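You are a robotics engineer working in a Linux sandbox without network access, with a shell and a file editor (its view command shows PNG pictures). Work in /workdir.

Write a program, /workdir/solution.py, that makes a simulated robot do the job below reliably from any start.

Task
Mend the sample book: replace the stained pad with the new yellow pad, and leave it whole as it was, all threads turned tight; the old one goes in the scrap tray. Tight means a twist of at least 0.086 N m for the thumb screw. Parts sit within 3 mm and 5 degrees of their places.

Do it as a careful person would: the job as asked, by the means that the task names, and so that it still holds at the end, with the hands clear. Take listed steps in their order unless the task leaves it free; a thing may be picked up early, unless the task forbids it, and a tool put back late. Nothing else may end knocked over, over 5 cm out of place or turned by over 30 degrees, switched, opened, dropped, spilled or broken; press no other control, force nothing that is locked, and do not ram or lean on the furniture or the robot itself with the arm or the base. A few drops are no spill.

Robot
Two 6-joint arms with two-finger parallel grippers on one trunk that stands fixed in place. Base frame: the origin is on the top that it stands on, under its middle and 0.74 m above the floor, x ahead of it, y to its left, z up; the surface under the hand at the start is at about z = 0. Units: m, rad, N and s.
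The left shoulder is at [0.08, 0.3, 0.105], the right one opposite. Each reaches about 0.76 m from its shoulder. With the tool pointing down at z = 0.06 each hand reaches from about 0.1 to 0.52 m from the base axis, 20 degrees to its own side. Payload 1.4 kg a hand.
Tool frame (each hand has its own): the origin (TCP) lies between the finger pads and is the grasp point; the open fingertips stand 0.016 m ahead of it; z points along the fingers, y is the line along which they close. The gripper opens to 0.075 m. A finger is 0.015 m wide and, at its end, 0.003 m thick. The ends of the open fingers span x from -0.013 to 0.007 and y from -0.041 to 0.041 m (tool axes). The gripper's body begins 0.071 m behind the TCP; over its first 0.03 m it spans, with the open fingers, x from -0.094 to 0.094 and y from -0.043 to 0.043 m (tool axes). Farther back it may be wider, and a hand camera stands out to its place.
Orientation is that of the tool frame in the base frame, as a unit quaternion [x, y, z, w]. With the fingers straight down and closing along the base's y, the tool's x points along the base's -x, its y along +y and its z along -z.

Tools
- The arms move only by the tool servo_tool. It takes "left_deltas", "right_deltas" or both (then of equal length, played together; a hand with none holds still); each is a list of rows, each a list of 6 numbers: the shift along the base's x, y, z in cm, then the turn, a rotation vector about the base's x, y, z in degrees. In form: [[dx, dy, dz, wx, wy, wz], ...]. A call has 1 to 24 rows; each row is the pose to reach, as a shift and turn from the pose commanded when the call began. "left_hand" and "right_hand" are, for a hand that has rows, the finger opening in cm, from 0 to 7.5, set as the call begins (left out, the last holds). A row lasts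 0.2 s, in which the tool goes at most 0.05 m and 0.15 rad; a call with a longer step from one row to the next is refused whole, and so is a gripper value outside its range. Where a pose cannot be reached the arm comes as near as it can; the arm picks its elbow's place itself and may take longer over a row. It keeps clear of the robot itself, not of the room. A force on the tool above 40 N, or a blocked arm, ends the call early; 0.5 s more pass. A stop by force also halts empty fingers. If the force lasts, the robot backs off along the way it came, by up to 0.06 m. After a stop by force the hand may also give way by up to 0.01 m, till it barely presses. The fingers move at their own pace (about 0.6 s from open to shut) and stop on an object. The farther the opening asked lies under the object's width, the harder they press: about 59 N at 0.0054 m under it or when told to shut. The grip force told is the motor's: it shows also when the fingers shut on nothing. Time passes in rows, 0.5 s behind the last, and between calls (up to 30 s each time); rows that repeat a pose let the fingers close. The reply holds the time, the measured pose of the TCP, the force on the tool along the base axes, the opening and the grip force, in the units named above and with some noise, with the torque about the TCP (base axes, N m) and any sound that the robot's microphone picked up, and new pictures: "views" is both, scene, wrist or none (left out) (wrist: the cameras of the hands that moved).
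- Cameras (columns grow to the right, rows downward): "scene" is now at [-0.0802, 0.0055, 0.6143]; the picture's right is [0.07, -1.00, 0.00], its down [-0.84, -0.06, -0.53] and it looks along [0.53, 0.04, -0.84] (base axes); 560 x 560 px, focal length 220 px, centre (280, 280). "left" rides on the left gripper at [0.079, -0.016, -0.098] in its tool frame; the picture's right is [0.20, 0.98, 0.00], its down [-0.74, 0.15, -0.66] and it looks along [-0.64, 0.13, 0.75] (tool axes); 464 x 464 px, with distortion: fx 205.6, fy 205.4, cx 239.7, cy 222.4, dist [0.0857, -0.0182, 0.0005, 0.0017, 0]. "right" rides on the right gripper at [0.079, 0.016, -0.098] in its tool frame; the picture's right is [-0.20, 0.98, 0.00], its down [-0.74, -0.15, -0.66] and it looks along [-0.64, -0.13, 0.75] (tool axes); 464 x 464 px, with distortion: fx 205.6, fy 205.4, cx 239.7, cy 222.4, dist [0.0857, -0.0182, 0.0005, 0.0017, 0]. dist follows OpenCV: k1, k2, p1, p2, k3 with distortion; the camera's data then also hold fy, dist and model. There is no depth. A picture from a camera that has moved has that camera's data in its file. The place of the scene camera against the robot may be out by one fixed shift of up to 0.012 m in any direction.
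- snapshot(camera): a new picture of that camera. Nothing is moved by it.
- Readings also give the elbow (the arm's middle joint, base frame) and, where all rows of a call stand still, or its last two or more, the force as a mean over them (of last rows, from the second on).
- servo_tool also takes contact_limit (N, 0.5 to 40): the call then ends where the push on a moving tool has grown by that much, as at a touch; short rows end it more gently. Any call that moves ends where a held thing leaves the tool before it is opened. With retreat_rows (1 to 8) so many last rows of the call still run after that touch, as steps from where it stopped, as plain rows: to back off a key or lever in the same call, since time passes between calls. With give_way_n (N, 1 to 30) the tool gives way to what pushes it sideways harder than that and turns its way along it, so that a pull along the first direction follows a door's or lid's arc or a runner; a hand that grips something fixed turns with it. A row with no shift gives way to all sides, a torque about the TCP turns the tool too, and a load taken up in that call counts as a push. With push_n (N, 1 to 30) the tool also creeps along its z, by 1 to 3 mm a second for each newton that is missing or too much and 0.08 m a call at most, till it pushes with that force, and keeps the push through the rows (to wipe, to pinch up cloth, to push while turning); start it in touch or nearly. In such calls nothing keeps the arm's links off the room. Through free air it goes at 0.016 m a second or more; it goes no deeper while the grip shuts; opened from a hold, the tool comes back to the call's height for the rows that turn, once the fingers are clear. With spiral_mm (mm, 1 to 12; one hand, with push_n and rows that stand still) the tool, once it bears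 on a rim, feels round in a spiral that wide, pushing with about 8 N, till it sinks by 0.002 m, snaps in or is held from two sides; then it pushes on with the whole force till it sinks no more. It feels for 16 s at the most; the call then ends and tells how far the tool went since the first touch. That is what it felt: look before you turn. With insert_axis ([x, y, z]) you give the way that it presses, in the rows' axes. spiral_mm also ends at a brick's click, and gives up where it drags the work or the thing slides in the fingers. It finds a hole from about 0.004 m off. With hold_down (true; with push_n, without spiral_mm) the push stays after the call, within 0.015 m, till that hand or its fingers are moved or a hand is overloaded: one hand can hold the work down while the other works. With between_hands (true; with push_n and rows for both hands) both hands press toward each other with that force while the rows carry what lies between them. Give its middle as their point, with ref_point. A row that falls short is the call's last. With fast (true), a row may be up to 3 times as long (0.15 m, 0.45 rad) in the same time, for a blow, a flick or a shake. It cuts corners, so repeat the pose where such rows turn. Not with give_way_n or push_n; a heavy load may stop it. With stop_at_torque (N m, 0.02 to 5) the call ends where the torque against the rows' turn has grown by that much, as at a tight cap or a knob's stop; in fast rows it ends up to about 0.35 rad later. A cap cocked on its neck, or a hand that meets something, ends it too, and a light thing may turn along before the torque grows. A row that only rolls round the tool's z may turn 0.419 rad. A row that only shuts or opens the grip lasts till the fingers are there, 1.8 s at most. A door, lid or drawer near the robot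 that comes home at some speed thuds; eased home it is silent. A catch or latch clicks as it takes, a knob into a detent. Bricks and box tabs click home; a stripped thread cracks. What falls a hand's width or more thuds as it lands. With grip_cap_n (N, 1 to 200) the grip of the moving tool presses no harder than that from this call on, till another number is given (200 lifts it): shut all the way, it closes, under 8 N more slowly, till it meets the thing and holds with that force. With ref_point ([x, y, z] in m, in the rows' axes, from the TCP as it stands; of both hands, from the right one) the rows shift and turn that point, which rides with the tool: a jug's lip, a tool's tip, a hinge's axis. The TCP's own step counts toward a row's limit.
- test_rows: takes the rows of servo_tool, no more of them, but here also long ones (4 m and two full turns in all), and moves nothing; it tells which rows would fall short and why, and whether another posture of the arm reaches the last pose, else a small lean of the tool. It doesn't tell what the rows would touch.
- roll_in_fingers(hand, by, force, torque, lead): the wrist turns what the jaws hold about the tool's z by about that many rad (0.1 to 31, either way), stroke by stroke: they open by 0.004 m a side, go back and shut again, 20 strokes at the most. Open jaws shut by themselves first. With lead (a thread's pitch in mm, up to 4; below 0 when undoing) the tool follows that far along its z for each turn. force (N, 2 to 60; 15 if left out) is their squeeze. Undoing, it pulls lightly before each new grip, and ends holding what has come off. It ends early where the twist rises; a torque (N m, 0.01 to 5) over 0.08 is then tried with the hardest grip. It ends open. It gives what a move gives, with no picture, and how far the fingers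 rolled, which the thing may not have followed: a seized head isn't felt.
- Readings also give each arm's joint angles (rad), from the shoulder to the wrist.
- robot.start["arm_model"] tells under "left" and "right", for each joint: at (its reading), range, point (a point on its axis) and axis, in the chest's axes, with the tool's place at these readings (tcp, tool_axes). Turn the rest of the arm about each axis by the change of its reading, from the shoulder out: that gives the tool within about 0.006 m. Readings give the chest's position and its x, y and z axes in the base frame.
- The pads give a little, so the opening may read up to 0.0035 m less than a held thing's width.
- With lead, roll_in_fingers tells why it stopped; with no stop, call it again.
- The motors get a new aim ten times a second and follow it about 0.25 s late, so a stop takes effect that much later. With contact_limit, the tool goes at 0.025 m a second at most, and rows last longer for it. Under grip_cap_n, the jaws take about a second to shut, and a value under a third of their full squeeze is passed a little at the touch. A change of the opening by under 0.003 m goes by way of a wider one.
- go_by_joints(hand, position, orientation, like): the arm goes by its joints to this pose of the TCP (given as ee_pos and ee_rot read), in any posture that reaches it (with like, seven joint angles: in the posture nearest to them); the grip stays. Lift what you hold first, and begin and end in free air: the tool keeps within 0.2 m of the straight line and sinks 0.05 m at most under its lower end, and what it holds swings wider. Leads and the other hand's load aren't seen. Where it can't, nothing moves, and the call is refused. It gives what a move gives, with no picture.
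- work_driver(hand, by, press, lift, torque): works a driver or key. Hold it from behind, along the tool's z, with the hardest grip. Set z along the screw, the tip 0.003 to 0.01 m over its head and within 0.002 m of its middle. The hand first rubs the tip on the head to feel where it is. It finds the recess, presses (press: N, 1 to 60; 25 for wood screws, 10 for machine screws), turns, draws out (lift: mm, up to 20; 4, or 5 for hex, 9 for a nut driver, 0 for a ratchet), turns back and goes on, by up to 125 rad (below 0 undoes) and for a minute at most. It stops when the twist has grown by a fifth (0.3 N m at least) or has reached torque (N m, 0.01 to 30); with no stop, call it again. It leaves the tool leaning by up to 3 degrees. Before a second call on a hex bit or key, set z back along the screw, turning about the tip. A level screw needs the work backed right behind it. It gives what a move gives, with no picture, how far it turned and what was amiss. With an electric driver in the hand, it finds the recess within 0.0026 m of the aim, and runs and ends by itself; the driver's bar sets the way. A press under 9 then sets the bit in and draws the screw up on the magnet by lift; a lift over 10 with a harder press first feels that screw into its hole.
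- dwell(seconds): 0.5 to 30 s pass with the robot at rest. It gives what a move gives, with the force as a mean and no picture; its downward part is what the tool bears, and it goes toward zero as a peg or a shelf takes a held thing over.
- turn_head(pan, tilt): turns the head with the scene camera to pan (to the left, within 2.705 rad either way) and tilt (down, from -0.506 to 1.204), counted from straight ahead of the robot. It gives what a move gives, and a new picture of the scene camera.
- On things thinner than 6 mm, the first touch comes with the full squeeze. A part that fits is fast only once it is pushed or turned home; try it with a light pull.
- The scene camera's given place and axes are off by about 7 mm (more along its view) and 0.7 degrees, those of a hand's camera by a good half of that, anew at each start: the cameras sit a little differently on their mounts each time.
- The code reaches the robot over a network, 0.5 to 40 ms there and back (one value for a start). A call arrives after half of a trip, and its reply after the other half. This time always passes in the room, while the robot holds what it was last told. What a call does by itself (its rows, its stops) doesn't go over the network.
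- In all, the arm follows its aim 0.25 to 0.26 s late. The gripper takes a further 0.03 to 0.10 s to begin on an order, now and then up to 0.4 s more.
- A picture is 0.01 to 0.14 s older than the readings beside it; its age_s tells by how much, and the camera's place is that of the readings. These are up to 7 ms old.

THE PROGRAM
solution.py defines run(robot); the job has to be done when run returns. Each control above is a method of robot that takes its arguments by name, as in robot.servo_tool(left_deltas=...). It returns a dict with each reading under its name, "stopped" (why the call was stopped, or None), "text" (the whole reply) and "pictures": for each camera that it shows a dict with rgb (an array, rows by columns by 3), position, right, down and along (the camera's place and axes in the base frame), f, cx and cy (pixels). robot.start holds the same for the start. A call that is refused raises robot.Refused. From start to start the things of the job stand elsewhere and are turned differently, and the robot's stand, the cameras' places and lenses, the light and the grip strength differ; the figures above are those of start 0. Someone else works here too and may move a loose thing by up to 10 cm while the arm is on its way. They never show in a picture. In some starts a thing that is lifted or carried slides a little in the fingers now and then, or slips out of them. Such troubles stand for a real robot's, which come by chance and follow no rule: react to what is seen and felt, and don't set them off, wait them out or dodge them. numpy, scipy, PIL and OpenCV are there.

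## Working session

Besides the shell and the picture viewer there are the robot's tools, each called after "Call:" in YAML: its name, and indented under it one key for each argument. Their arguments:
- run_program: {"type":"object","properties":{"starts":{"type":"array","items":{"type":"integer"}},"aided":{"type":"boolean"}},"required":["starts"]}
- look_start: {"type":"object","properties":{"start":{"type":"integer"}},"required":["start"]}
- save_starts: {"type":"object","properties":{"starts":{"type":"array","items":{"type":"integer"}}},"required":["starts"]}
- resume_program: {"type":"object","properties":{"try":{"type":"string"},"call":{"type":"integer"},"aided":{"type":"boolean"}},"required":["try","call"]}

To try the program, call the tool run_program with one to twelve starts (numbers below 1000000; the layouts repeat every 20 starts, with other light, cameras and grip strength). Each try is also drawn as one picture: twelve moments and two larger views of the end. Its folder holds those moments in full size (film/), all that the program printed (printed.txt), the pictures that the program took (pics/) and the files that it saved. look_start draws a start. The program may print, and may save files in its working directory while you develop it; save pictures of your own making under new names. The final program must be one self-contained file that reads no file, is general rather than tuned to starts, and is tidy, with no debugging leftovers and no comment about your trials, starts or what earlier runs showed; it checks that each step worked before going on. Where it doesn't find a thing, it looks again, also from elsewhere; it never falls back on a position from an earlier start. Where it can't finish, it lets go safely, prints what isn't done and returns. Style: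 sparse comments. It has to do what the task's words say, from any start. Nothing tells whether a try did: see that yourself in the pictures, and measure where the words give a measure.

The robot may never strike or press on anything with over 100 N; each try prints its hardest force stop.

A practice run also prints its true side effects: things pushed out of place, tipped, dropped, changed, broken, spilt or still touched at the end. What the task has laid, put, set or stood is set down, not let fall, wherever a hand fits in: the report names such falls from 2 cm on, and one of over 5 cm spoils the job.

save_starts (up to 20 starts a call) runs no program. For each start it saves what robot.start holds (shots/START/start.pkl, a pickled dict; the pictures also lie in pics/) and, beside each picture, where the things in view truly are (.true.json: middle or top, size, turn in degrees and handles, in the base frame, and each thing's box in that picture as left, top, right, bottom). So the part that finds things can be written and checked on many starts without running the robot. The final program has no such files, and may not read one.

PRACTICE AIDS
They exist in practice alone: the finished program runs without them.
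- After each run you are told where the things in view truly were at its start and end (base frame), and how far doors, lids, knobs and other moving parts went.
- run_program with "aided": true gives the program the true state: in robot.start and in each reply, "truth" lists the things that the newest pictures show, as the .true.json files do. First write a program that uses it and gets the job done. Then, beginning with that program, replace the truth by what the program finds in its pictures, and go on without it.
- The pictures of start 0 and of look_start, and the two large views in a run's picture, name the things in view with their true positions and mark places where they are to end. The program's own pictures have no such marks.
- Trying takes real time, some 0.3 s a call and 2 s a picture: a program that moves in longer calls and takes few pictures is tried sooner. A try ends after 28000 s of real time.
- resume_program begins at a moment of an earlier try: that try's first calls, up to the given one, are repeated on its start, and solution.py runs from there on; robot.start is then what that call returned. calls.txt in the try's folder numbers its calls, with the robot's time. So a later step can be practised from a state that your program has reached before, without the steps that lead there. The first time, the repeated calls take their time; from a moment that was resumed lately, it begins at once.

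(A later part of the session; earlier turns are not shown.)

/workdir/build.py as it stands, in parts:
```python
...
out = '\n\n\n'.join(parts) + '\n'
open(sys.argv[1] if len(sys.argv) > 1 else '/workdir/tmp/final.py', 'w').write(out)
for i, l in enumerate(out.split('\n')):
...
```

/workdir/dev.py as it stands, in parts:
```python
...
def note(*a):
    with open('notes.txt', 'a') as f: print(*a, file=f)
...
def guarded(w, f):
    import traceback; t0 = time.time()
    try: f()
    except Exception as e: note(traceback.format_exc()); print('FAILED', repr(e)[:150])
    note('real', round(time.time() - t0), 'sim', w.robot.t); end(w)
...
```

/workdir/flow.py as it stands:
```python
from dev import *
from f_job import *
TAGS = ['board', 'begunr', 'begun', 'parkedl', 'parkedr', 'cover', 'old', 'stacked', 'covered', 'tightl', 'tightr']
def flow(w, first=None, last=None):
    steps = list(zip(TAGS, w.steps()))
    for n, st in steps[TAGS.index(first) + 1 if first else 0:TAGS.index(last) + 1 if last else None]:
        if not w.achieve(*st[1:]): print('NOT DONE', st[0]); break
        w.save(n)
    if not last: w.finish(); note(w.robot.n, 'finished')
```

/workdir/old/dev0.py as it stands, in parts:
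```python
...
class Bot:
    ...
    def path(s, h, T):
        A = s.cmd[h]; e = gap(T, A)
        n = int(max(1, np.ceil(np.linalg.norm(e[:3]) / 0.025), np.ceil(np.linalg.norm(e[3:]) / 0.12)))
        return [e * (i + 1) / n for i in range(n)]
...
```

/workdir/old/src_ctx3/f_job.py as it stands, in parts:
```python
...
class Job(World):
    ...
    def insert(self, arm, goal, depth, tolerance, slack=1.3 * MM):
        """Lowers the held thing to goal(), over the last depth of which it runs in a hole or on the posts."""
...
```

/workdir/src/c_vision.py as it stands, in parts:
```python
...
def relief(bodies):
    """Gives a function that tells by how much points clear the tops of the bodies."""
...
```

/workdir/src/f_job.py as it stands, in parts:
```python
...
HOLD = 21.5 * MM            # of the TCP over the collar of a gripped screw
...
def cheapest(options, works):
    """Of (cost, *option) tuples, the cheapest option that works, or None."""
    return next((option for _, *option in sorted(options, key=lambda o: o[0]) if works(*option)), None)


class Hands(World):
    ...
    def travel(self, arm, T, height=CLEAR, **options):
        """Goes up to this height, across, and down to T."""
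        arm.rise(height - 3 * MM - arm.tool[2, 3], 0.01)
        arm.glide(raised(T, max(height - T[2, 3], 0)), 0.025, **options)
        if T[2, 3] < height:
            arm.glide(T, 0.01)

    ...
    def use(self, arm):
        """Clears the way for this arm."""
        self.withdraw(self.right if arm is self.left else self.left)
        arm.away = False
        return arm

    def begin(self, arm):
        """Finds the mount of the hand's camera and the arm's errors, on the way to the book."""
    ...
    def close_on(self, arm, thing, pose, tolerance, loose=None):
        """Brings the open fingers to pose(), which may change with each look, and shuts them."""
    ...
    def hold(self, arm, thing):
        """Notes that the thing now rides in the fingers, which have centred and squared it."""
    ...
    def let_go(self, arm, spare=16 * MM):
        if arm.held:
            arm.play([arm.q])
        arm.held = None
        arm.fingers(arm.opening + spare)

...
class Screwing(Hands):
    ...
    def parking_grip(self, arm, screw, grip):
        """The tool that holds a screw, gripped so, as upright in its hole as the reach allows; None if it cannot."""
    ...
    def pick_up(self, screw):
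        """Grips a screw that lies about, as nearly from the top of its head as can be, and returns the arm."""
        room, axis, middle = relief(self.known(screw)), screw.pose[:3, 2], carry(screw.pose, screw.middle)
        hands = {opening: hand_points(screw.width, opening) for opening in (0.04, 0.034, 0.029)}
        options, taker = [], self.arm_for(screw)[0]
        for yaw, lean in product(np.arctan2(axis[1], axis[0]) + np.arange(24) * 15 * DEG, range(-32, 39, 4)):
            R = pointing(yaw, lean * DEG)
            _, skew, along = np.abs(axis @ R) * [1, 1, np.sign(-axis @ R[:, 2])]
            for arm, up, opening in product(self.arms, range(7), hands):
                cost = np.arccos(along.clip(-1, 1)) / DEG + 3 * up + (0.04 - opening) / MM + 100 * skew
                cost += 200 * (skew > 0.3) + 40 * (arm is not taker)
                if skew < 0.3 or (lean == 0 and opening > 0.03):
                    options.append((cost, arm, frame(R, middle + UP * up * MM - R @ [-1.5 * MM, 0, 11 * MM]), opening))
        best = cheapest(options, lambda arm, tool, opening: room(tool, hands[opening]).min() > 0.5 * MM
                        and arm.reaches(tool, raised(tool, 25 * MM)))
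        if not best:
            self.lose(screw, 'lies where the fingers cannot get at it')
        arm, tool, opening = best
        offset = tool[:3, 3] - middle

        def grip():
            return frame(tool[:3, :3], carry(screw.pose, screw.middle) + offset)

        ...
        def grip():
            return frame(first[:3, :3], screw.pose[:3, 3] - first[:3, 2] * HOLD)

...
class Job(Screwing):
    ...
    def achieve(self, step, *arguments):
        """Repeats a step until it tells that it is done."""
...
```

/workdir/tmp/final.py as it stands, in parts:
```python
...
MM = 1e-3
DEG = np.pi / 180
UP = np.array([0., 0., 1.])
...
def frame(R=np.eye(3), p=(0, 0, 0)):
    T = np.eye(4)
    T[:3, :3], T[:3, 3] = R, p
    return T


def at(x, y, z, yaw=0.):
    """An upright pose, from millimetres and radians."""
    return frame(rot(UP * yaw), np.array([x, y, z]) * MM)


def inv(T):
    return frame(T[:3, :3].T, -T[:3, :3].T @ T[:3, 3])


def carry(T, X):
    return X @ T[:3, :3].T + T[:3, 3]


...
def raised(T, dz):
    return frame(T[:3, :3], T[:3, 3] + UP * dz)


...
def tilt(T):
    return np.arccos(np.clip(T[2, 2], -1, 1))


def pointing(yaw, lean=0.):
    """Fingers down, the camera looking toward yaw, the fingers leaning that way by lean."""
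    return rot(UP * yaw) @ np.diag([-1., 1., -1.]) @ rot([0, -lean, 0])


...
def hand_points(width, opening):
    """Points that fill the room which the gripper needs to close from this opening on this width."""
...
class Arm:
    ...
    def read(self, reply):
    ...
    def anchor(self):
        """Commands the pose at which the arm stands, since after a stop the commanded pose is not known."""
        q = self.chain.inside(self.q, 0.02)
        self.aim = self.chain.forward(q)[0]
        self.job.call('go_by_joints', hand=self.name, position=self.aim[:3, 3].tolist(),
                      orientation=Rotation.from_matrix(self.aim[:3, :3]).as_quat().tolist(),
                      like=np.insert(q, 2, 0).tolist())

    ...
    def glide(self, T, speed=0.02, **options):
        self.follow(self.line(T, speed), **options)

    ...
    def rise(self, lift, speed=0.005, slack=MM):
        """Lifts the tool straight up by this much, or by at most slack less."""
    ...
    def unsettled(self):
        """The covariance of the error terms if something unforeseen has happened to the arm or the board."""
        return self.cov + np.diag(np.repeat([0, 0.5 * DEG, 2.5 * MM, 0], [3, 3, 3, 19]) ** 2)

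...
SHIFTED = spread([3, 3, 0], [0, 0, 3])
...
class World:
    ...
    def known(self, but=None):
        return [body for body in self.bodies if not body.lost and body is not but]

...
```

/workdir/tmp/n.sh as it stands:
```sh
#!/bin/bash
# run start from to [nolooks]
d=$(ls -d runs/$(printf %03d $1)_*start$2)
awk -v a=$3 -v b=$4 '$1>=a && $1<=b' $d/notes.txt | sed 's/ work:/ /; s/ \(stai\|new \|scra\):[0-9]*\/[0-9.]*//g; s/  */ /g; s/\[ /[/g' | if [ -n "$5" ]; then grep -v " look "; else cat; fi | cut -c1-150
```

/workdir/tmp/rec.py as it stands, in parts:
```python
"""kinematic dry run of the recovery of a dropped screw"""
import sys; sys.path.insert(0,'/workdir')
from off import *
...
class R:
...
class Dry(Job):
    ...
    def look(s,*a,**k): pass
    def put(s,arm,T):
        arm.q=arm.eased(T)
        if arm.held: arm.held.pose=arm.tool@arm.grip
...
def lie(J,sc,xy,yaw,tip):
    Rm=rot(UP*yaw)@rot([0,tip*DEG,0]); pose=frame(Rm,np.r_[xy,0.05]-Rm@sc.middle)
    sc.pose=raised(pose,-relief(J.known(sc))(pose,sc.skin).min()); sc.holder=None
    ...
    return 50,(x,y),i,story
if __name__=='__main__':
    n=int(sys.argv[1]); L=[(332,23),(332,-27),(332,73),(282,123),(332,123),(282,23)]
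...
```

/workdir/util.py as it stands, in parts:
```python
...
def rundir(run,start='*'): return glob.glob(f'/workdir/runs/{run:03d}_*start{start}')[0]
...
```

```bash
cd /workdir && cat > tmp/hug.py <<'EOF'
"""can a screw that lies close to the block or the book be gripped?"""
import sys; sys.path.insert(0,'/workdir'); sys.path.insert(0,'/workdir/tmp')
from rec import *
import time
def trial(job):
    (x,y),seed=job; rng=np.random.default_rng(seed)
    J=Dry(R()); J.base=inv(at(x,y,0))
    for a in J.arms: a.glide=lambda T,*k,a=a,**kw: J.put(a,T); a.rise=lambda d,*k,a=a,**kw: J.put(a,raised(a.tool,d))
    i=seed%2; sc=J.screws[i]; o=J.screws[1-i]; o.pose,o.holder=o.hole,None
    room=relief(J.known(sc))
    while True:
        xy=np.array([rng.uniform(30,150),rng.uniform(-100,100)])
        tip=rng.choice([51,90,90,180]); lie(J,sc,xy*MM,rng.uniform(0,6.28),tip)
        low=carry(sc.pose,sc.skin)[:,2].min()
        if 11*MM<low<13*MM and min(room(frame(p=np.r_[d,0]*MM)@sc.pose,sc.skin).min() for d in ((3,0),(-3,0),(0,3),(0,-3)))<-MM: break
    ax=sc.pose[:3,2]; what=f'{x},{y} {i} {tip}@{xy[0]:.0f},{xy[1]:.0f} ax{np.degrees(np.arctan2(ax[1],ax[0])):.0f}'; t0=time.time()
    try:
        arm=J.pick_up(sc); mid=inv(arm.tool)@np.r_[carry(sc.pose,sc.middle),1]
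        return ('skew' if abs(arm.grip[1,2])>.3 else 'ok'),what,f'{arm.name[0]} tilt {180-tilt(arm.tool)/DEG:.0f} z {mid[2]*1000:.1f}',time.time()-t0
    except Trouble as e: return 'FAIL',what,str(e)[-20:],time.time()-t0
if __name__=='__main__':
    n=int(sys.argv[1]); L=[(332,23),(332,-27),(332,73),(282,123),(332,123),(282,23)]
    with Pool() as p: out=p.map(trial,[(l,s+1000*k) for k,l in enumerate(L) for s in range(n)],1)
    from collections import Counter
    print(sorted(Counter(o[0] for o in out).items()),'max s',max(o[3] for o in out))
    for o in out:
        if o[0]!='ok' or float(o[2].split()[-1])>17.5: print(*o[:3])
EOF
export OMP_NUM_THREADS=1 OPENBLAS_NUM_THREADS=1; time timeout 400 python tmp/hug.py 10; sed -n 75,87p src/c_vision.py
```

```text
[('FAIL', 7), ('ok', 35), ('skew', 18)] max s 3.997542142868042
skew 332,23 1 90@43,-59 ax113 r tilt 0 z 12.0
skew 332,23 1 51@40,-53 ax-151 r tilt 0 z 11.0
skew 332,23 0 90@45,-63 ax-87 r tilt 0 z 11.0
FAIL 332,23 1 51@141,10 ax65 ers cannot get at it
FAIL 332,-27 0 90@139,-33 ax-124 ers cannot get at it
skew 332,-27 0 51@47,-69 ax91 r tilt 0 z 11.0
skew 332,-27 1 90@46,72 ax94 l tilt 0 z 12.0
skew 332,-27 1 51@42,59 ax-87 l tilt 0 z 11.0
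skew 332,73 0 90@46,-82 ax69 l tilt 0 z 11.0
FAIL 332,73 0 90@141,6 ax-108 ers cannot get at it
FAIL 332,73 1 51@139,-20 ax76 ers cannot get at it
skew 332,73 1 90@42,35 ax-119 l tilt 0 z 12.0
FAIL 332,73 0 90@36,-14 ax178 ers cannot get at it
skew 282,123 0 51@82,-34 ax70 l tilt 0 z 15.0
skew 282,123 0 90@82,-31 ax-118 l tilt 0 z 13.0
FAIL 282,123 0 90@38,49 ax-172 ers cannot get at it
skew 332,123 0 90@82,-37 ax-71 l tilt 0 z 11.0
skew 332,123 1 90@82,14 ax120 l tilt 0 z 17.0
FAIL 332,123 1 51@140,-21 ax75 ers cannot get at it
skew 332,123 1 90@44,-12 ax77 l tilt 0 z 11.0
skew 282,23 1 90@84,-3 ax47 l tilt 0 z 17.0
skew 282,23 0 90@82,33 ax97 l tilt 0 z 11.0
skew 282,23 1 90@81,28 ax-103 l tilt 0 z 17.0
skew 282,23 0 90@40,-23 ax93 l tilt 0 z 11.0
skew 282,23 0 51@107,57 ax158 l tilt 0 z 15.0
def relief(bodies):
    """Gives a function that tells by how much points clear the tops of the bodies."""
    rays = grid(400, 500, 2) - 50 * UP
    rays /= np.linalg.norm(rays, axis=1)[:, None]
    top = (50 + cast(50 * UP, rays, bodies)[0] * rays[:, 2]).reshape(501, 401)

    def room(pose, points):
        X = carry(pose, points)
        column, row = (X[:, :2] / MM / 2 + [200.5, 250.5]).astype(int).clip(0, [400, 500]).T
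        return X[:, 2] - top[row, column]
    return room


real	1m35.347s
user	2m42.693s
sys	0m14.222s
```

```bash
cd /workdir && python - <<'EOF'
p='src/f_job.py'; s=open(p).read()
old=s[s.index("            for arm, up, opening in product(self.arms, range(7), hands):"):s.index("        best = cheapest(options, lambda arm, tool, opening: room(tool, hands[opening])")]
print(old)
new='''            for arm, up, opening in product(self.arms, range(9), hands):
                cost = np.arccos(along.clip(-1, 1)) / DEG + 3 * up + (0.04 - opening) / MM + 100 * skew
                cost += (200 + 2 * abs(lean)) * (skew > 0.3) + 40 * (arm is not taker) + 150 * (up > 6)
                if skew < 0.3 or (lean % 8 == 0 and opening > 0.03):
                    options.append((cost, arm, frame(R, middle + UP * up * MM - R @ [-1.5 * MM, 0, 11 * MM]), opening))
'''
s=s.replace(old,new)
open(p,'w').write(s)
EOF
export OMP_NUM_THREADS=1 OPENBLAS_NUM_THREADS=1; time timeout 400 python tmp/hug.py 10
```

```text
            for arm, up, opening in product(self.arms, range(7), hands):
                cost = np.arccos(along.clip(-1, 1)) / DEG + 3 * up + (0.04 - opening) / MM + 100 * skew
                cost += 200 * (skew > 0.3) + 40 * (arm is not taker)
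                if skew < 0.3 or (lean == 0 and opening > 0.03):
                    options.append((cost, arm, frame(R, middle + UP * up * MM - R @ [-1.5 * MM, 0, 11 * MM]), opening))

[('FAIL', 2), ('ok', 44), ('skew', 14)] max s 3.6470842361450195
skew 332,23 1 90@43,-59 ax113 r tilt 0 z 12.0
skew 332,23 1 51@40,-53 ax-151 r tilt 0 z 11.0
skew 332,23 0 90@45,-63 ax-87 l tilt 8 z 11.0
ok 332,23 1 51@141,10 ax65 l tilt 8 z 18.9
skew 332,-27 0 90@139,-33 ax-124 r tilt 8 z 11.0
skew 332,-27 0 51@47,-69 ax91 r tilt 0 z 11.0
skew 332,-27 1 90@46,72 ax94 r tilt 8 z 11.0
skew 332,-27 1 51@42,59 ax-87 r tilt 8 z 12.0
skew 332,73 0 90@46,-82 ax69 l tilt 0 z 11.0
ok 332,73 0 90@141,6 ax-108 l tilt 0 z 19.0
ok 332,73 1 51@139,-20 ax76 l tilt 8 z 18.9
skew 332,73 1 90@42,35 ax-119 l tilt 0 z 12.0
FAIL 332,73 0 90@36,-14 ax178 ers cannot get at it
ok 282,123 0 51@82,-34 ax70 l tilt 0 z 18.0
ok 282,123 0 90@82,-31 ax-118 l tilt 32 z 17.8
FAIL 282,123 0 90@38,49 ax-172 ers cannot get at it
skew 332,123 0 90@82,-37 ax-71 l tilt 0 z 11.0
skew 332,123 1 90@82,14 ax120 l tilt 8 z 11.0
ok 332,123 1 51@140,-21 ax75 l tilt 8 z 18.9
skew 332,123 1 90@44,-12 ax77 l tilt 0 z 11.0
ok 282,23 1 90@84,-3 ax47 l tilt 0 z 19.0
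ok 282,23 0 90@82,33 ax97 l tilt 0 z 19.0
skew 282,23 1 90@81,28 ax-103 l tilt 0 z 17.0
skew 282,23 0 90@40,-23 ax93 l tilt 0 z 11.0
ok 282,23 0 51@107,57 ax158 l tilt 8 z 18.9
real	1m31.178s
user	2m49.487s
sys	0m9.508s
```

```bash
cd /workdir && python - <<'EOF'
p='src/f_job.py'; s=open(p).read()
old=s[s.index("            for arm, up, opening in product(self.arms, range(9), hands):"):s.index("        best = cheapest(options, lambda arm, tool, opening: room(tool, hands[opening])")]
new='''            if skew > 0.3 and lean % 8:
                continue
            base = np.arccos(along.clip(-1, 1)) / DEG + 100 * skew + (200 + 2 * abs(lean)) * (skew > 0.3)
            for up, aside in product(range(9), (-1.5, 2)):
                tool = frame(R, middle + (UP * up - R @ [aside, 0, 11]) * MM)
                cost = base + 3 * up + 150 * (up > 6) + 60 * (aside > 0)
                options += [(cost + (0.04 - opening) / MM + 40 * (arm is not taker), arm, tool, opening)
                            for arm, opening in product(self.arms, hands) if skew < 0.3 or opening > 0.03]
'''
s=s.replace(old,new)
open(p,'w').write(s)
EOF
export OMP_NUM_THREADS=1 OPENBLAS_NUM_THREADS=1; time timeout 400 python tmp/hug.py 10 | grep -v "^ok"
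cat > solution.py <<'EOF'
import sys; sys.path.insert(0, '/workdir')
from flow import *
def run(robot):
    w = begin(Job, robot, rundir(36, 304) + '/state_covered.pkl')
    w.robot.n = 0
    s = w.screws[0]
    def drop(x, y, yaw, lean):
        arm = w.left
        first = w.parking_grip(arm, s, inv(frame(pointing(0.), UP * HOLD)))
        grip = lambda: frame(first[:3, :3], s.pose[:3, 3] - first[:3, 2] * HOLD)
        w.travel(w.use(arm), raised(grip(), 12 * MM), opening=0.04); w.look(arm, {s: SHIFTED}); arm.glide(grip(), 0.005)
        w.close_on(arm, s, grip, (0.6, 0.6, 1, 1.5, 1.5, 4)); w.look(arm); w.hold(arm, s); arm.rise(20 * MM)
        room = relief(w.known(s)); hand = hand_points(s.width, s.width + 10 * MM)
        tool = frame(pointing(yaw * DEG, lean * DEG)); tool[:3, 3] = np.array([x, y, 0]) * MM - carry(tool @ arm.grip, s.middle)
        tool = raised(tool, MM - min(room(tool @ arm.grip, s.skin).min(), room(tool, hand).min()))
        w.travel(arm, raised(tool, 10 * MM)); w.look(arm); arm.glide(tool, 0.003); w.let_go(arm, 8 * MM); s.lost = True; arm.rise(25 * MM)
        note(w.robot.n, 'DROPPED', x, y)
    def f():
        for a in w.arms:
            a.route = []; a.read(robot.start); a.anchor(); a.away = False; a.cov = a.unsettled()
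        s.lost = True; s.pose = at(70, -135, 20)
        note('OK', w.achieve(w.take_out, s))
        for d in ((139, 0, -90, 30), (81, 0, -90, 30), (43, 20, -90, 30), (44, -20, 0, 25)):
            try: drop(*d)
            except Trouble as t: note(w.robot.n, 'DROP TROUBLE', t)
            note('OK', w.achieve(w.take_out, s))
    w.robot.cap = 900
    guarded(w, f)
EOF
```

```text
[('ok', 48), ('skew', 12)] max s 3.5218536853790283
skew 332,23 1 90@43,-59 ax113 r tilt 0 z 12.0
skew 332,23 0 90@45,-63 ax-87 l tilt 8 z 11.0
skew 332,-27 0 90@139,-33 ax-124 r tilt 8 z 11.0
skew 332,-27 0 51@47,-69 ax91 r tilt 0 z 11.0
skew 332,-27 1 90@46,72 ax94 r tilt 8 z 11.0
skew 332,-27 1 51@42,59 ax-87 r tilt 8 z 12.0
skew 332,73 0 90@46,-82 ax69 l tilt 0 z 11.0
skew 332,73 1 90@42,35 ax-119 l tilt 0 z 12.0
skew 332,123 1 90@82,14 ax120 l tilt 8 z 11.0
skew 332,123 1 90@44,-12 ax77 l tilt 0 z 11.0
skew 282,23 1 90@81,28 ax-103 l tilt 0 z 17.0
skew 282,23 0 90@40,-23 ax93 l tilt 0 z 11.0
real	1m21.569s
user	2m32.830s
sys	0m7.247s
```

Call:
resume_program:
  try: "035_start304"
  call: 583
  aided: true

```text
start 304: the program ran to its end; ended at 2391 s after 901 calls; force stops 0; side effects: samples screw0 is still touched; picture: runs/038_start304/film.png
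truly, at the start (base frame, m): blue pad middle [0.332, 0.073, 0.02], turned -90.0 degrees; green pad middle [0.332, 0.073, 0.029], turned -90.0 degrees; yellow pad middle [0.272, 0.298, 0.025], turned -90.0 degrees; titled cover middle [0.332, 0.073, 0.045], turned -90.0 degrees; thumb screw middle [0.347, 0.128, 0.049], turned -90.0 degrees; thumb screw middle [0.347, 0.018, 0.049], turned -90.0 degrees; stained pad middle [0.332, 0.073, 0.038], turned -90.0 degrees; scrap tray top [0.277, -0.152, 0.016], turned -90.0 degrees; scrap tray middle [0.277, -0.152, 0.023], turned -90.0 degrees; grey work board middle [0.357, 0.073, 0.012], turned -90.0 degrees; back cover middle [0.332, 0.073, 0.029], turned -90.0 degrees; rag tray middle [0.387, -0.582, 0.007], turned -90.0 degrees; blue paste cloth middle [0.282, -0.57, 0.027], its own corners [[0.344, -0.57, 0.015], [0.302, -0.646, 0.006], [0.351, -0.604, 0.006], [0.242, -0.479, 0.001]], 20% lying open; leaflet middle [0.641, 0.073, 0.133], turned -90.0 degrees; yellow duster middle [0.514, -0.593, 0.024], its own corners [[0.421, -0.565, 0.007], [0.455, -0.615, 0.006], [0.565, -0.671, 0.006], [0.52, -0.492, 0.016]], 25% lying open
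truly, at the end (base frame, m): blue pad middle [0.332, 0.074, 0.021], turned -90.0 degrees; green pad middle [0.332, 0.074, 0.03], turned -90.0 degrees; yellow pad middle [0.332, 0.074, 0.039], turned -90.0 degrees; titled cover middle [0.331, 0.074, 0.045], turned -90.0 degrees; thumb screw middle [0.441, 0.096, 0.039], turned -137.0 degrees; thumb screw middle [0.441, 0.05, 0.027], turned 70.0 degrees; stained pad middle [0.277, -0.151, 0.021], turned -90.0 degrees; scrap tray top [0.277, -0.152, 0.016], turned -90.0 degrees; grey work board middle [0.357, 0.073, 0.012], turned -90.0 degrees; back cover middle [0.332, 0.074, 0.029], turned -90.0 degrees; leaflet middle [0.641, 0.073, 0.133], turned -90.0 degrees; blue paste cloth middle [0.282, -0.57, 0.027], its own corners [[0.344, -0.57, 0.015], [0.302, -0.646, 0.006], [0.351, -0.604, 0.006], [0.242, -0.479, 0.001]], 20% lying open; scrap tray middle [0.277, -0.152, 0.023], turned -90.0 degrees; rag tray middle [0.387, -0.582, 0.007], turned -90.0 degrees; yellow duster middle [0.514, -0.593, 0.024], its own corners [[0.421, -0.565, 0.007], [0.455, -0.615, 0.006], [0.565, -0.671, 0.006], [0.52, -0.492, 0.016]], 25% lying open
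Trouble: the left thumb screw is not between the fingers as it should be.
Trouble: the left thumb screw is not between the fingers as it should be.
Trouble: the left thumb screw is not between the fingers as it should be.
Trouble: the left thumb screw does not stand in the block.
FAILED RuntimeError('call cap')
```

```bash
cd /workdir && cp solution.py tmp/resume304.py; cp old/final_035.py solution.py; d=$(ls -d runs/* | tail -1); echo $d; grep -v -E " look | book | pressed | down |shows" $d/notes.txt | sed 's/  */ /g; s/\[ /[/g' | cut -c1-150
```

```text
runs/038_start304
10 HUNT left thumb screw [70.75 -134.68 22.81] tilt 90 head 111 ev 1113/1635 true ([70, -134, 23], -68.0, 90)
32 picked up, slant -62 skew -0.00 [71.44 -138.17 22.81 -78.95 71.3 94.72] true ([69, -135, 23], -69.0, 90)
56 HUNT left thumb screw [-79.55 -46.76 20.03] tilt 52 head -99 ev 1527/1959 true ([-76, -49, 20], 30.0, 49)
77 picked up, slant 36 skew -0.00 [-78.41 -43.64 18.49 45.63 35.71 -86.75] true ([-76, -49, 20], 29.0, 50)
96 above [1.04 -0.5 13.15 -0.01 0.3 -0.07] true ([112, 29, 41], 176.0, 45)
103 parked [-0.54 1.84 3.13 -0.94 -0.6 -0.01] true ([108, 30, 32], 187.0, 50)
OK True
135 DROPPED 139 0
143 HUNT left thumb screw [151.6 8.41 22.81] tilt 90 head 119 ev 928/1234 true ([152, 10, 23], 122.0, 90)
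159 picked up, slant -55 skew -0.00 [153.44 6.45 22.81 -91.24 48.33 86.68] true ([151, 10, 23], 121.0, 90)
179 HUNT left thumb screw [74.39 131.34 20.03] tilt 52 head 71 ev 1160/1555 true ([74, 131, 20], 81.0, 49)
196 picked up, slant -16 skew -0.00 [73.34 128.69 18.49 -30.45 46.79 70.49] true ([74, 131, 20], 81.0, 49)
212 above [0.75 -0.48 13.26 -0.81 0.02 0.43] true ([110, 23, 41], 256.0, 4)
219 parked [-0.55 -0.87 -0.11 0.01 -0.31 0.01] true ([109, 23, 27], 256.0, 0)
OK True
244 DROPPED 81 0
252 HUNT left thumb screw [81.59 10.39 22.81] tilt 90 head 91 ev 1220/1535 true ([81, 11, 23], 91.0, 90)
273 TROUBLE Trouble('the left thumb screw is not between the fingers as it should be')
280 HUNT left thumb screw [83.24 10.24 22.81] tilt 90 head 87 ev 1119/1459 true ([82, 11, 23], 90.0, 90)
297 TROUBLE Trouble('the left thumb screw is not between the fingers as it should be')
306 HUNT left thumb screw [83.81 10.9 22.81] tilt 90 head 89 ev 1073/1452 true ([83, 11, 23], 87.0, 90)
319 TROUBLE Trouble('the left thumb screw is not between the fingers as it should be')
326 HUNT left thumb screw [83.31 11.04 22.81] tilt 90 head 88 ev 1084/1465 true ([82, 11, 23], 89.0, 90)
340 picked up, slant -90 skew -0.00 [82.16 8.54 22.81 -74.37 59.33 56.48] true ([82, 12, 23], 88.0, 90)
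362 HUNT left thumb screw [70. 135.34 20.03] tilt 52 head -94 ev 1138/1639 true ([70, 134, 20], -86.0, 48)
377 picked up, slant -24 skew 0.00 [69.74 137.27 18.49 43.77 37.08 -82.7 ] true ([70, 134, 20], -86.0, 49)
399 HUNT left thumb screw [70.67 144.53 20.03] tilt 52 head -88 ev 1097/1625 true ([71, 143, 20], -85.0, 49)
416 picked up, slant 20 skew -0.00 [69.94 145.94 18.49 43.48 34.48 -67.79] true ([70, 144, 20], -80.0, 49)
432 above [0.42 -0.31 12.53 0.24 0.2 -0.15] true ([110, 23, 39], 43.0, 3)
439 parked [-0.23 0.8 -0.89 -0.32 0.11 0.03] true ([109, 24, 27], 42.0, 0)
OK True
463 DROPPED 43 20
469 HUNT left thumb screw [48.95 54.5 22.5 ] tilt 180 head -97 ev 1408/1809 true ([50, 55, 23], -48.0, 180)
486 picked up, slant -156 skew -0.00 [49.48 54.87 25. -1.61 179.99 0. ] true ([50, 56, 23], -48.0, 180)
508 HUNT left thumb screw [64.88 119.04 22.5 ] tilt 180 head 98 ev 1199/1760 true ([64, 119, 23], 22.0, 180)
522 picked up, slant -144 skew -0.00 [63.62 116.51 25. -3.33 -179.97 -0. ] true ([64, 119, 23], 22.0, 180)
544 HUNT left thumb screw [75.5 132.69 24.07] tilt 97 head -114 ev 959/1405 true ([76, 132, 23], 246.0, 90)
563 picked up, slant -69 skew 0.00 [76.34 134.64 24.39 94.49 55.29 -78.02] true ([76, 132, 23], 246.0, 90)
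586 HUNT left thumb screw [72.3 138.29 20.03] tilt 52 head -110 ev 1171/1682 true ([72, 137, 20], -90.0, 49)
603 picked up, slant -25 skew 0.00 [72.63 139.51 18.49 50.37 31.89 -97.1 ] true ([72, 137, 20], -88.0, 49)
614 above [1.2 0.16 12.22 0.54 -0.3 -0.1 ] true ([111, 24, 38], -75.0, 3)
621 parked [1.79 -0.37 -0.11 0.04 0.27 0.01] true ([109, 24, 27], -75.0, 0)
621 TROUBLE Trouble('the left thumb screw does not stand in the block')
631 HUNT left thumb screw [112.52 24.57 32.03] tilt 52 head -179 ev 1575/1749 true ([109, 24, 27], -75.0, 0)
650 picked up, slant -16 skew -0.00 [113.33 23.51 30.49 -77.18 -3.77 158.18] true ([109, 23, 27], -75.0, 0)
665 above [1.32 0.16 12.78 -0.14 -0.36 0.12] true ([109, 19, 38], -6.0, 52)
675 above [0.73 -1.57 12.68 -1. -0.5 0.19] true ([108, 17, 37], -6.0, 53)
692 above [1.33 0.61 13.53 -1.33 -0.27 0.14] true ([107, 15, 37], -6.0, 53)
698 above [1.86 -0.2 12.42 -1.66 -0.28 0.62] true ([107, 14, 36], -5.0, 53)
709 above [0.19 0.72 12.26 -0.65 -0.23 0.24] true ([105, 15, 36], -6.0, 52)
717 above [-0.03 -2.02 13.4 -0.58 -0.68 -0.32] true ([105, 12, 37], -7.0, 52)
732 above [1.46 1.57 13.02 -0.29 -0.93 1.06] true ([108, 18, 37], -6.0, 51)
741 above [1.76 -1.42 12.35 -0.91 -0.64 0.64] true ([109, 17, 36], -6.0, 52)
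751 above [0.07 0.72 12.41 0.17 -0.37 -0.26] true ([105, 15, 36], -7.0, 51)
773 HUNT left thumb screw [68.68 110.14 22.81] tilt 90 head -94 ev 862/1445 true ([68, 110, 23], 267.0, 90)
835 picked up, slant 67 skew -0.00 [68.1 111.97 22.81 82.11 47.28 -54.43] true ([67, 110, 23], 267.0, 90)
857 HUNT left thumb screw [70.08 133.14 20.03] tilt 52 head -87 ev 1134/1605 true ([71, 132, 20], 195.0, 49)
880 picked up, slant 20 skew -0.00 [69.84 134.59 18.49 37.92 43.51 -85.16] true ([70, 132, 20], 195.0, 49)
901 TROUBLE RuntimeError('call cap')
Traceback (most recent call last):
 File "/workdir/dev.py", line 86, in guarded
 try: f()
 ~^^
 File "solution.py", line 26, in f
 note('OK', w.achieve(w.take_out, s))
 ~~~~~~~~~^^^^^^^^^^^^^^^
 File "/workdir/dev.py", line 59, in achieve
 return super().achieve(f, *a)
 ~~~~~~~~~~~~~~~^^^^^^^
 File "/workdir/src/f_job.py", line 702, in achieve
 if step(*arguments):
 ~~~~^^^^^^^^^^^^
 File "/workdir/dev.py", line 57, in f
 try: return step(*b)
 ~~~~^^^^
 File "/workdir/src/f_job.py", line 452, in take_out
 self.park(self.pick_up(screw), False)
 ~~~~~~~~~^^^^^^^^^^^^^^^^^^^^^^^^^^^^
 File "/workdir/src/f_job.py", line 364, in park
 left = self.offer(arm, lambda: goal, SHANK * MM, (0.5, 0.5, 1.5, 3, 3, 10), aim)
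 File "/workdir/src/f_job.py", line 219, in offer
 arm.trim(above, tolerance, arm.grip @ key)
 ~~~~~~~~^^^^^^^^^^^^^^^^^^^^^^^^^^^^^^^^^^
 File "/workdir/src/d_arm.py", line 236, in trim
 self.nudge(step * free)
 ~~~~~~~~~~^^^^^^^^^^^^^
 File "/workdir/src/d_arm.py", line 214, in nudge
 self.play([before + way * (drag * self.pulse[which] + 1.2 * size), before + way * size])
 ~~~~~~~~~^^^^^^^^^^^^^^^^^^^^^^^^^^^^^^^^^^^^^^^^^^^^^^^^^^^^^^^^^^^^^^^^^^^^^^^^^^^^^^^
 File "/workdir/src/d_arm.py", line 163, in play
 reply = self.job.call('servo_tool', **options)
 File "/workdir/src/e_world.py", line 36, in call
 reply = getattr(self.robot, control)(**arguments)
 File "/workdir/dev.py", line 12, in f
 if s.n > s.cap: raise RuntimeError('call cap')
 ^^^^^^^^^^^^^^^^^^^^^^^^^^^^^^
RuntimeError: call cap

real 1290 sim 2390.8
```

```bash
cd /workdir && cmp solution.py old/final_035.py && d=runs/038_start304 && ls $d | tr '\n' ' '; bash tmp/n.sh 38 304 52 125; bash tmp/n.sh 38 304 612 652; python - <<'EOF'
import cv2,numpy as np
d='/workdir/runs/038_start304/'
ims=[cv2.imread(d+f) for f in ('hunt0056.jpg','hunt0631.jpg','hunt0544.jpg')]
cv2.imwrite('/workdir/tmp/a.png',np.vstack(ims))
EOF
```

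```text
calls.txt film film.png fit hunt0010.jpg hunt0056.jpg hunt0143.jpg hunt0179.jpg hunt0252.jpg hunt0280.jpg hunt0306.jpg hunt0326.jpg hunt0362.jpg hunt0399.jpg hunt0469.jpg hunt0508.jpg hunt0544.jpg hunt0586.jpg hunt0631.jpg hunt0773.jpg hunt0857.jpg log.pkl looks00.pkl looks01.pkl looks02.pkl notes.txt pics printed.txt solution.py 52 look r [-71.9 -49.9 94.4] jump [0. -1.4 0.8 0.2 -0.3 -0.1] book [-1.3 0.1 -0. 0.4] w0 0.76 397/0.77 book:39/0.00 cove:164/0.58 righ:3/1.00 soun:59/
54 look r [-77. -45.7 93.8] jump [-1.1 0.4 -0.4 -0.1 0.1 0.2] book [-1.3 0.1 -0. 0.4] w1 0.80 169/0.82 book:40/0.70 cove:140/0.89 soun:87/0.87
56 look r [-75.1 -46.6 90.8] jump [-0.2 0.1 -0.1 -0. 0.1 0. ] book [-1.2 0.1 -0. 0.3] w1 0.55 292/0.17 book:38/0.82 cove:173/0.77 righ:9/0.56 soun:92/
56 HUNT left thumb screw [-79.55 -46.76 20.03] tilt 52 head -99 ev 1527/1959 true ([-76, -49, 20], 30.0, 49)
61 look l [-0.1 0.5 95.6] jump [-0.2 0.5 0.2 0. 0. 0. ] book [-1.5 0.3 0.4 0.2] w1 0.85 311/0.87 cove:255/0.71 left:15/0.27 righ:22/0.41
61 book [-1.46 0.3 0.37 0.38 0.11 0.17] true ([-1, 0, 29], 0.0, 0)
62 look l [-0.2 0.6 95.6] jump [-0.1 0.1 -0. -0. -0. -0. ] book [-1.3 0. 0. 0.2] w1 0.84 321/0.86 cove:260/0.69 left:15/0.07 righ:22/0.50
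65 look l [-80.6 -54.2 60.1] jump [-0.2 -1.4 -1.1 -0.2 0.1 0.2] book [-1.3 0. -0. 0.2] w0 0.93 198/0.95 book:67/0.88 cove:241/0.90 left:26/0.54 soun:1
67 look l [-81.1 -52.8 40.6] jump [-0.4 -0.5 0.5 -0.1 -0.1 -0. ] book [-1.2 0.1 -0. 0.2] w0 0.93 163/0.96 book:69/0.77 cove:267/0.87 left:27/0.56 soun
70 look l [-78.5 -50.2 34.6] jump [1.2 1.1 -0.2 0.1 0. 0.3] book [-1.2 0.1 -0. 0.1] w0 0.90 146/0.86 book:71/1.00 cove:260/0.91 left:27/0.30 soun:159/
73 look l [-80.6 -53. 34.4] jump [-0.9 -0.5 -0.2 0. 0. -0.1] book [-1.1 0.2 -0. 0.2] w0 0.88 160/0.89 book:69/0.99 cove:289/0.80 left:28/0.57 soun:160
75 look l [-80.6 -51.7 34.9] jump [-0.3 -0.1 0.1 0. 0. -0.1] book [-1. 0.2 -0. 0.2] w0 0.89 157/0.90 book:70/0.99 cove:283/0.85 left:28/0.46 soun:160/
77 look l [-80.4 -51.7 35. ] jump [0.1 -0.2 -0.1 -0. -0. -0. ] book [-1. 0.2 -0. 0.2] w1 0.87 177/0.86 book:72/0.97 cove:288/0.81 left:13/0.23 soun:16
77 picked up, slant 36 skew -0.00 [-78.41 -43.64 18.49 45.63 35.71 -86.75] true ([-76, -49, 20], 29.0, 50)
88 look l [105.6 19.9 61.1] jump [-0.7 -0.1 0.5 -0.1 0.1 -0.2] book [-1. 0.2 -0. 0.2] w1 0.90 391/0.91 cove:82/0.82 righ:44/0.89
92 look l [107.5 21.6 56. ] jump [0.6 0.9 0. 0.1 -0. 0.1] book [-1.1 0.2 -0. 0.2] w1 0.89 371/0.90 cove:80/0.84 righ:45/0.91
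96 look l [107.1 20.9 54.8] jump [0.2 0.4 -0.1 -0. 0. 0.1] book [-1.2 0.1 -0. 0.2] w0 0.88 357/0.90 cove:80/0.84 righ:44/0.84
96 above [1.04 -0.5 13.15 -0.01 0.3 -0.07] true ([112, 29, 41], 176.0, 45)
97 pressed [0.2 1.06 1.37 0.83 1.54 0.03] true ([110, 29, 32], 171.0, 55)
98 look l [106.4 21.8 43.7] jump [-0.2 -0.4 0.7 -0. -0.1 -0.1] book [-1.1 -0.1 -0. 0.2] w0 0.86 337/0.87 cove:84/0.82 righ:45/0.89
98 down [0. 0.69 2.07 0.8 1.47 -0.03] true ([110, 29, 32], 171.0, 55)
103 look l [105.6 22.2 61.7] jump [0.2 0.2 -0.6 0. -0. 0. ] book [-1.1 -0.1 -0. 0.2] w2 0.87 401/0.88 cove:80/0.84 left:29/0.62 righ:44/0.82
103 shows 0.62 664/833 [0. 0. 0. 0. 0. 0.] true ([108, 30, 32], 187.0, 50)
103 parked [-0.54 1.84 3.13 -0.94 -0.6 -0.01] true ([108, 30, 32], 187.0, 50)
108 look l [109.4 26. 61.5] jump [-0.2 0.4 0.4 0.2 -0.1 0.1] book [-1.1 -0.1 -0. 0.2] w0 0.88 371/0.89 book:63/0.27 cove:127/0.87 left:29/0.72 righ:45
110 look l [110.6 26.5 49.2] jump [-0.2 -0.6 -0.1 0. -0. -0.1] book [-1. 0. -0. 0.2] w0 0.88 356/0.90 book:66/0.38 cove:142/0.82 left:28/0.64 righ:48/
114 look l [111.3 29.2 45.1] jump [0.5 1.3 -0.5 0.1 0. 0.2] book [-1. 0. -0. 0.3] w0 0.85 357/0.86 book:65/0.49 cove:133/0.91 left:30/0.63 righ:51/0.5
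117 look l [110.3 28.4 45.2] jump [0. 0.1 0. -0.1 0. 0. ] book [-0.9 0. -0. 0.3] w0 0.88 353/0.89 book:66/0.39 cove:136/0.91 left:31/0.68 righ:50/0.66
119 look l [110.3 28.5 45.2] jump [-0.1 -0.2 0. -0. -0. -0. ] book [-0.9 0.1 -0. 0.3] w0 0.88 358/0.89 book:65/0.42 cove:135/0.90 left:17/0.65 righ:50
612 look l [111.9 26.8 55.3] jump [0.7 1. 0. 0. -0.1 0.2] book [-1.3 0.2 0. 0.2] w2 0.71 344/0.71 book:57/0.28 cove:278/0.75 righ:37/0.00 soun:162/0.8
614 look l [111.9 26.4 55.8] jump [0.2 0. -0.1 0. -0. -0. ] book [-1.2 0.2 0. 0.2] w1 0.71 341/0.67 book:59/0.29 cove:283/0.78 righ:37/0.00 soun:161/0
614 above [1.2 0.16 12.22 0.54 -0.3 -0.1 ] true ([111, 24, 38], -75.0, 3)
615 pressed [-1.03 0.44 -0.17 0.9 1.42 -0.13] true ([109, 24, 27], -75.0, 3)
616 look l [110.3 26.6 44. ] jump [0.1 0.1 0.7 0. -0.1 0. ] book [-1.2 0.2 0. 0.2] w0 0.74 347/0.70 book:59/0.32 cove:253/0.92 righ:40/0.00 soun:168/0
616 down [-0.86 0.5 0.52 0.9 1.33 -0.13] true ([109, 24, 27], -75.0, 3)
621 look l [110.8 26.5 62. ] jump [-0. 0.1 -0.4 0. 0. 0. ] book [-1.2 0.2 0. 0.2] w0 0.74 355/0.75 book:55/0.16 cove:307/0.74 left:31/0.26 righ:35/0.0
621 shows 0.26 -612/714 [0. 0. 0. 0. 0. 0.] true ([109, 24, 27], -75.0, 0)
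621 parked [1.79 -0.37 -0.11 0.04 0.27 0.01] true ([109, 24, 27], -75.0, 0)
621 TROUBLE Trouble('the left thumb screw does not stand in the block')
626 look l [88.6 24.4 87.3] jump [0.1 -0.4 -0.8 -0. 0.1 -0.1] book [-1.2 0.2 0. 0.2] w0 0.69 261/0.69 book:44/0.00 cove:227/0.89 righ:18/0.83 soun:86/
629 look l [87.9 20.7 95. ] jump [-0.7 -0.8 0.3 0. 0. -0.1] book [-1.2 0.2 0. 0.2] w0 0.91 378/0.93 cove:220/0.76 righ:24/0.50
631 look l [88.7 22.9 88.8] jump [0.1 0.2 0.1 0. 0.3 -0. ] book [-1.2 0.2 0. 0.2] w2 0.89 384/0.90 cove:233/0.73 righ:32/0.59
631 HUNT left thumb screw [112.52 24.57 32.03] tilt 52 head -179 ev 1575/1749 true ([109, 24, 27], -75.0, 0)
634 look l [0.8 -0.7 90.7] jump [0.4 -0.9 0.5 -0.1 -0.2 0.1] book [-1.9 0.3 0.7 0.2] w1 0.84 283/0.85 cove:260/0.67 left:33/0.32 righ:23/0.43
634 book [-1.87 0.33 0.65 0.22 0.67 0.17] true ([-1, 0, 29], 0.0, 0)
635 look l [0.7 -0.7 90.7] jump [-0.1 0. -0. 0. -0. -0. ] book [-1.4 0.1 0. 0.2] w1 0.84 284/0.85 cove:262/0.71 left:33/0.45 righ:22/0.50
639 look l [100. 23.1 71.5] jump [-0.4 -0.6 0.5 0.2 -0.1 -0.2] book [-1.4 0. 0. 0.2] w0 0.90 144/0.89 cove:137/1.00 left:24/0.46 righ:28/0.96
641 look l [98.4 24.1 48.5] jump [0.1 0. 0.1 0. -0. 0. ] book [-1.4 0.1 0. 0.2] w0 0.90 137/0.85 cove:194/1.00 left:18/0.44 righ:15/0.87
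646 look l [99.4 25.4 43.5] jump [0.8 1.2 -0.3 -0. 0. 0.2] book [-1.4 0. 0. 0.1] w0 0.89 136/0.82 cove:195/1.00 left:19/0.47 righ:13/0.92
648 look l [98.8 23.1 43.5] jump [0. -0.4 0.2 -0. -0. -0. ] book [-1.4 0. -0. 0.1] w0 0.89 130/0.82 cove:199/1.00 left:14/0.29 righ:14/0.79
650 look l [98.9 23.2 43.6] jump [-0. -0.1 -0. -0. 0. -0. ] book [-1.4 -0. -0. 0.1] w0 0.90 132/0.82 cove:198/1.00 left:8/0.38 righ:16/0.94
650 picked up, slant -16 skew -0.00 [113.33 23.51 30.49 -77.18 -3.77 158.18] true ([109, 23, 27], -75.0, 0)
```

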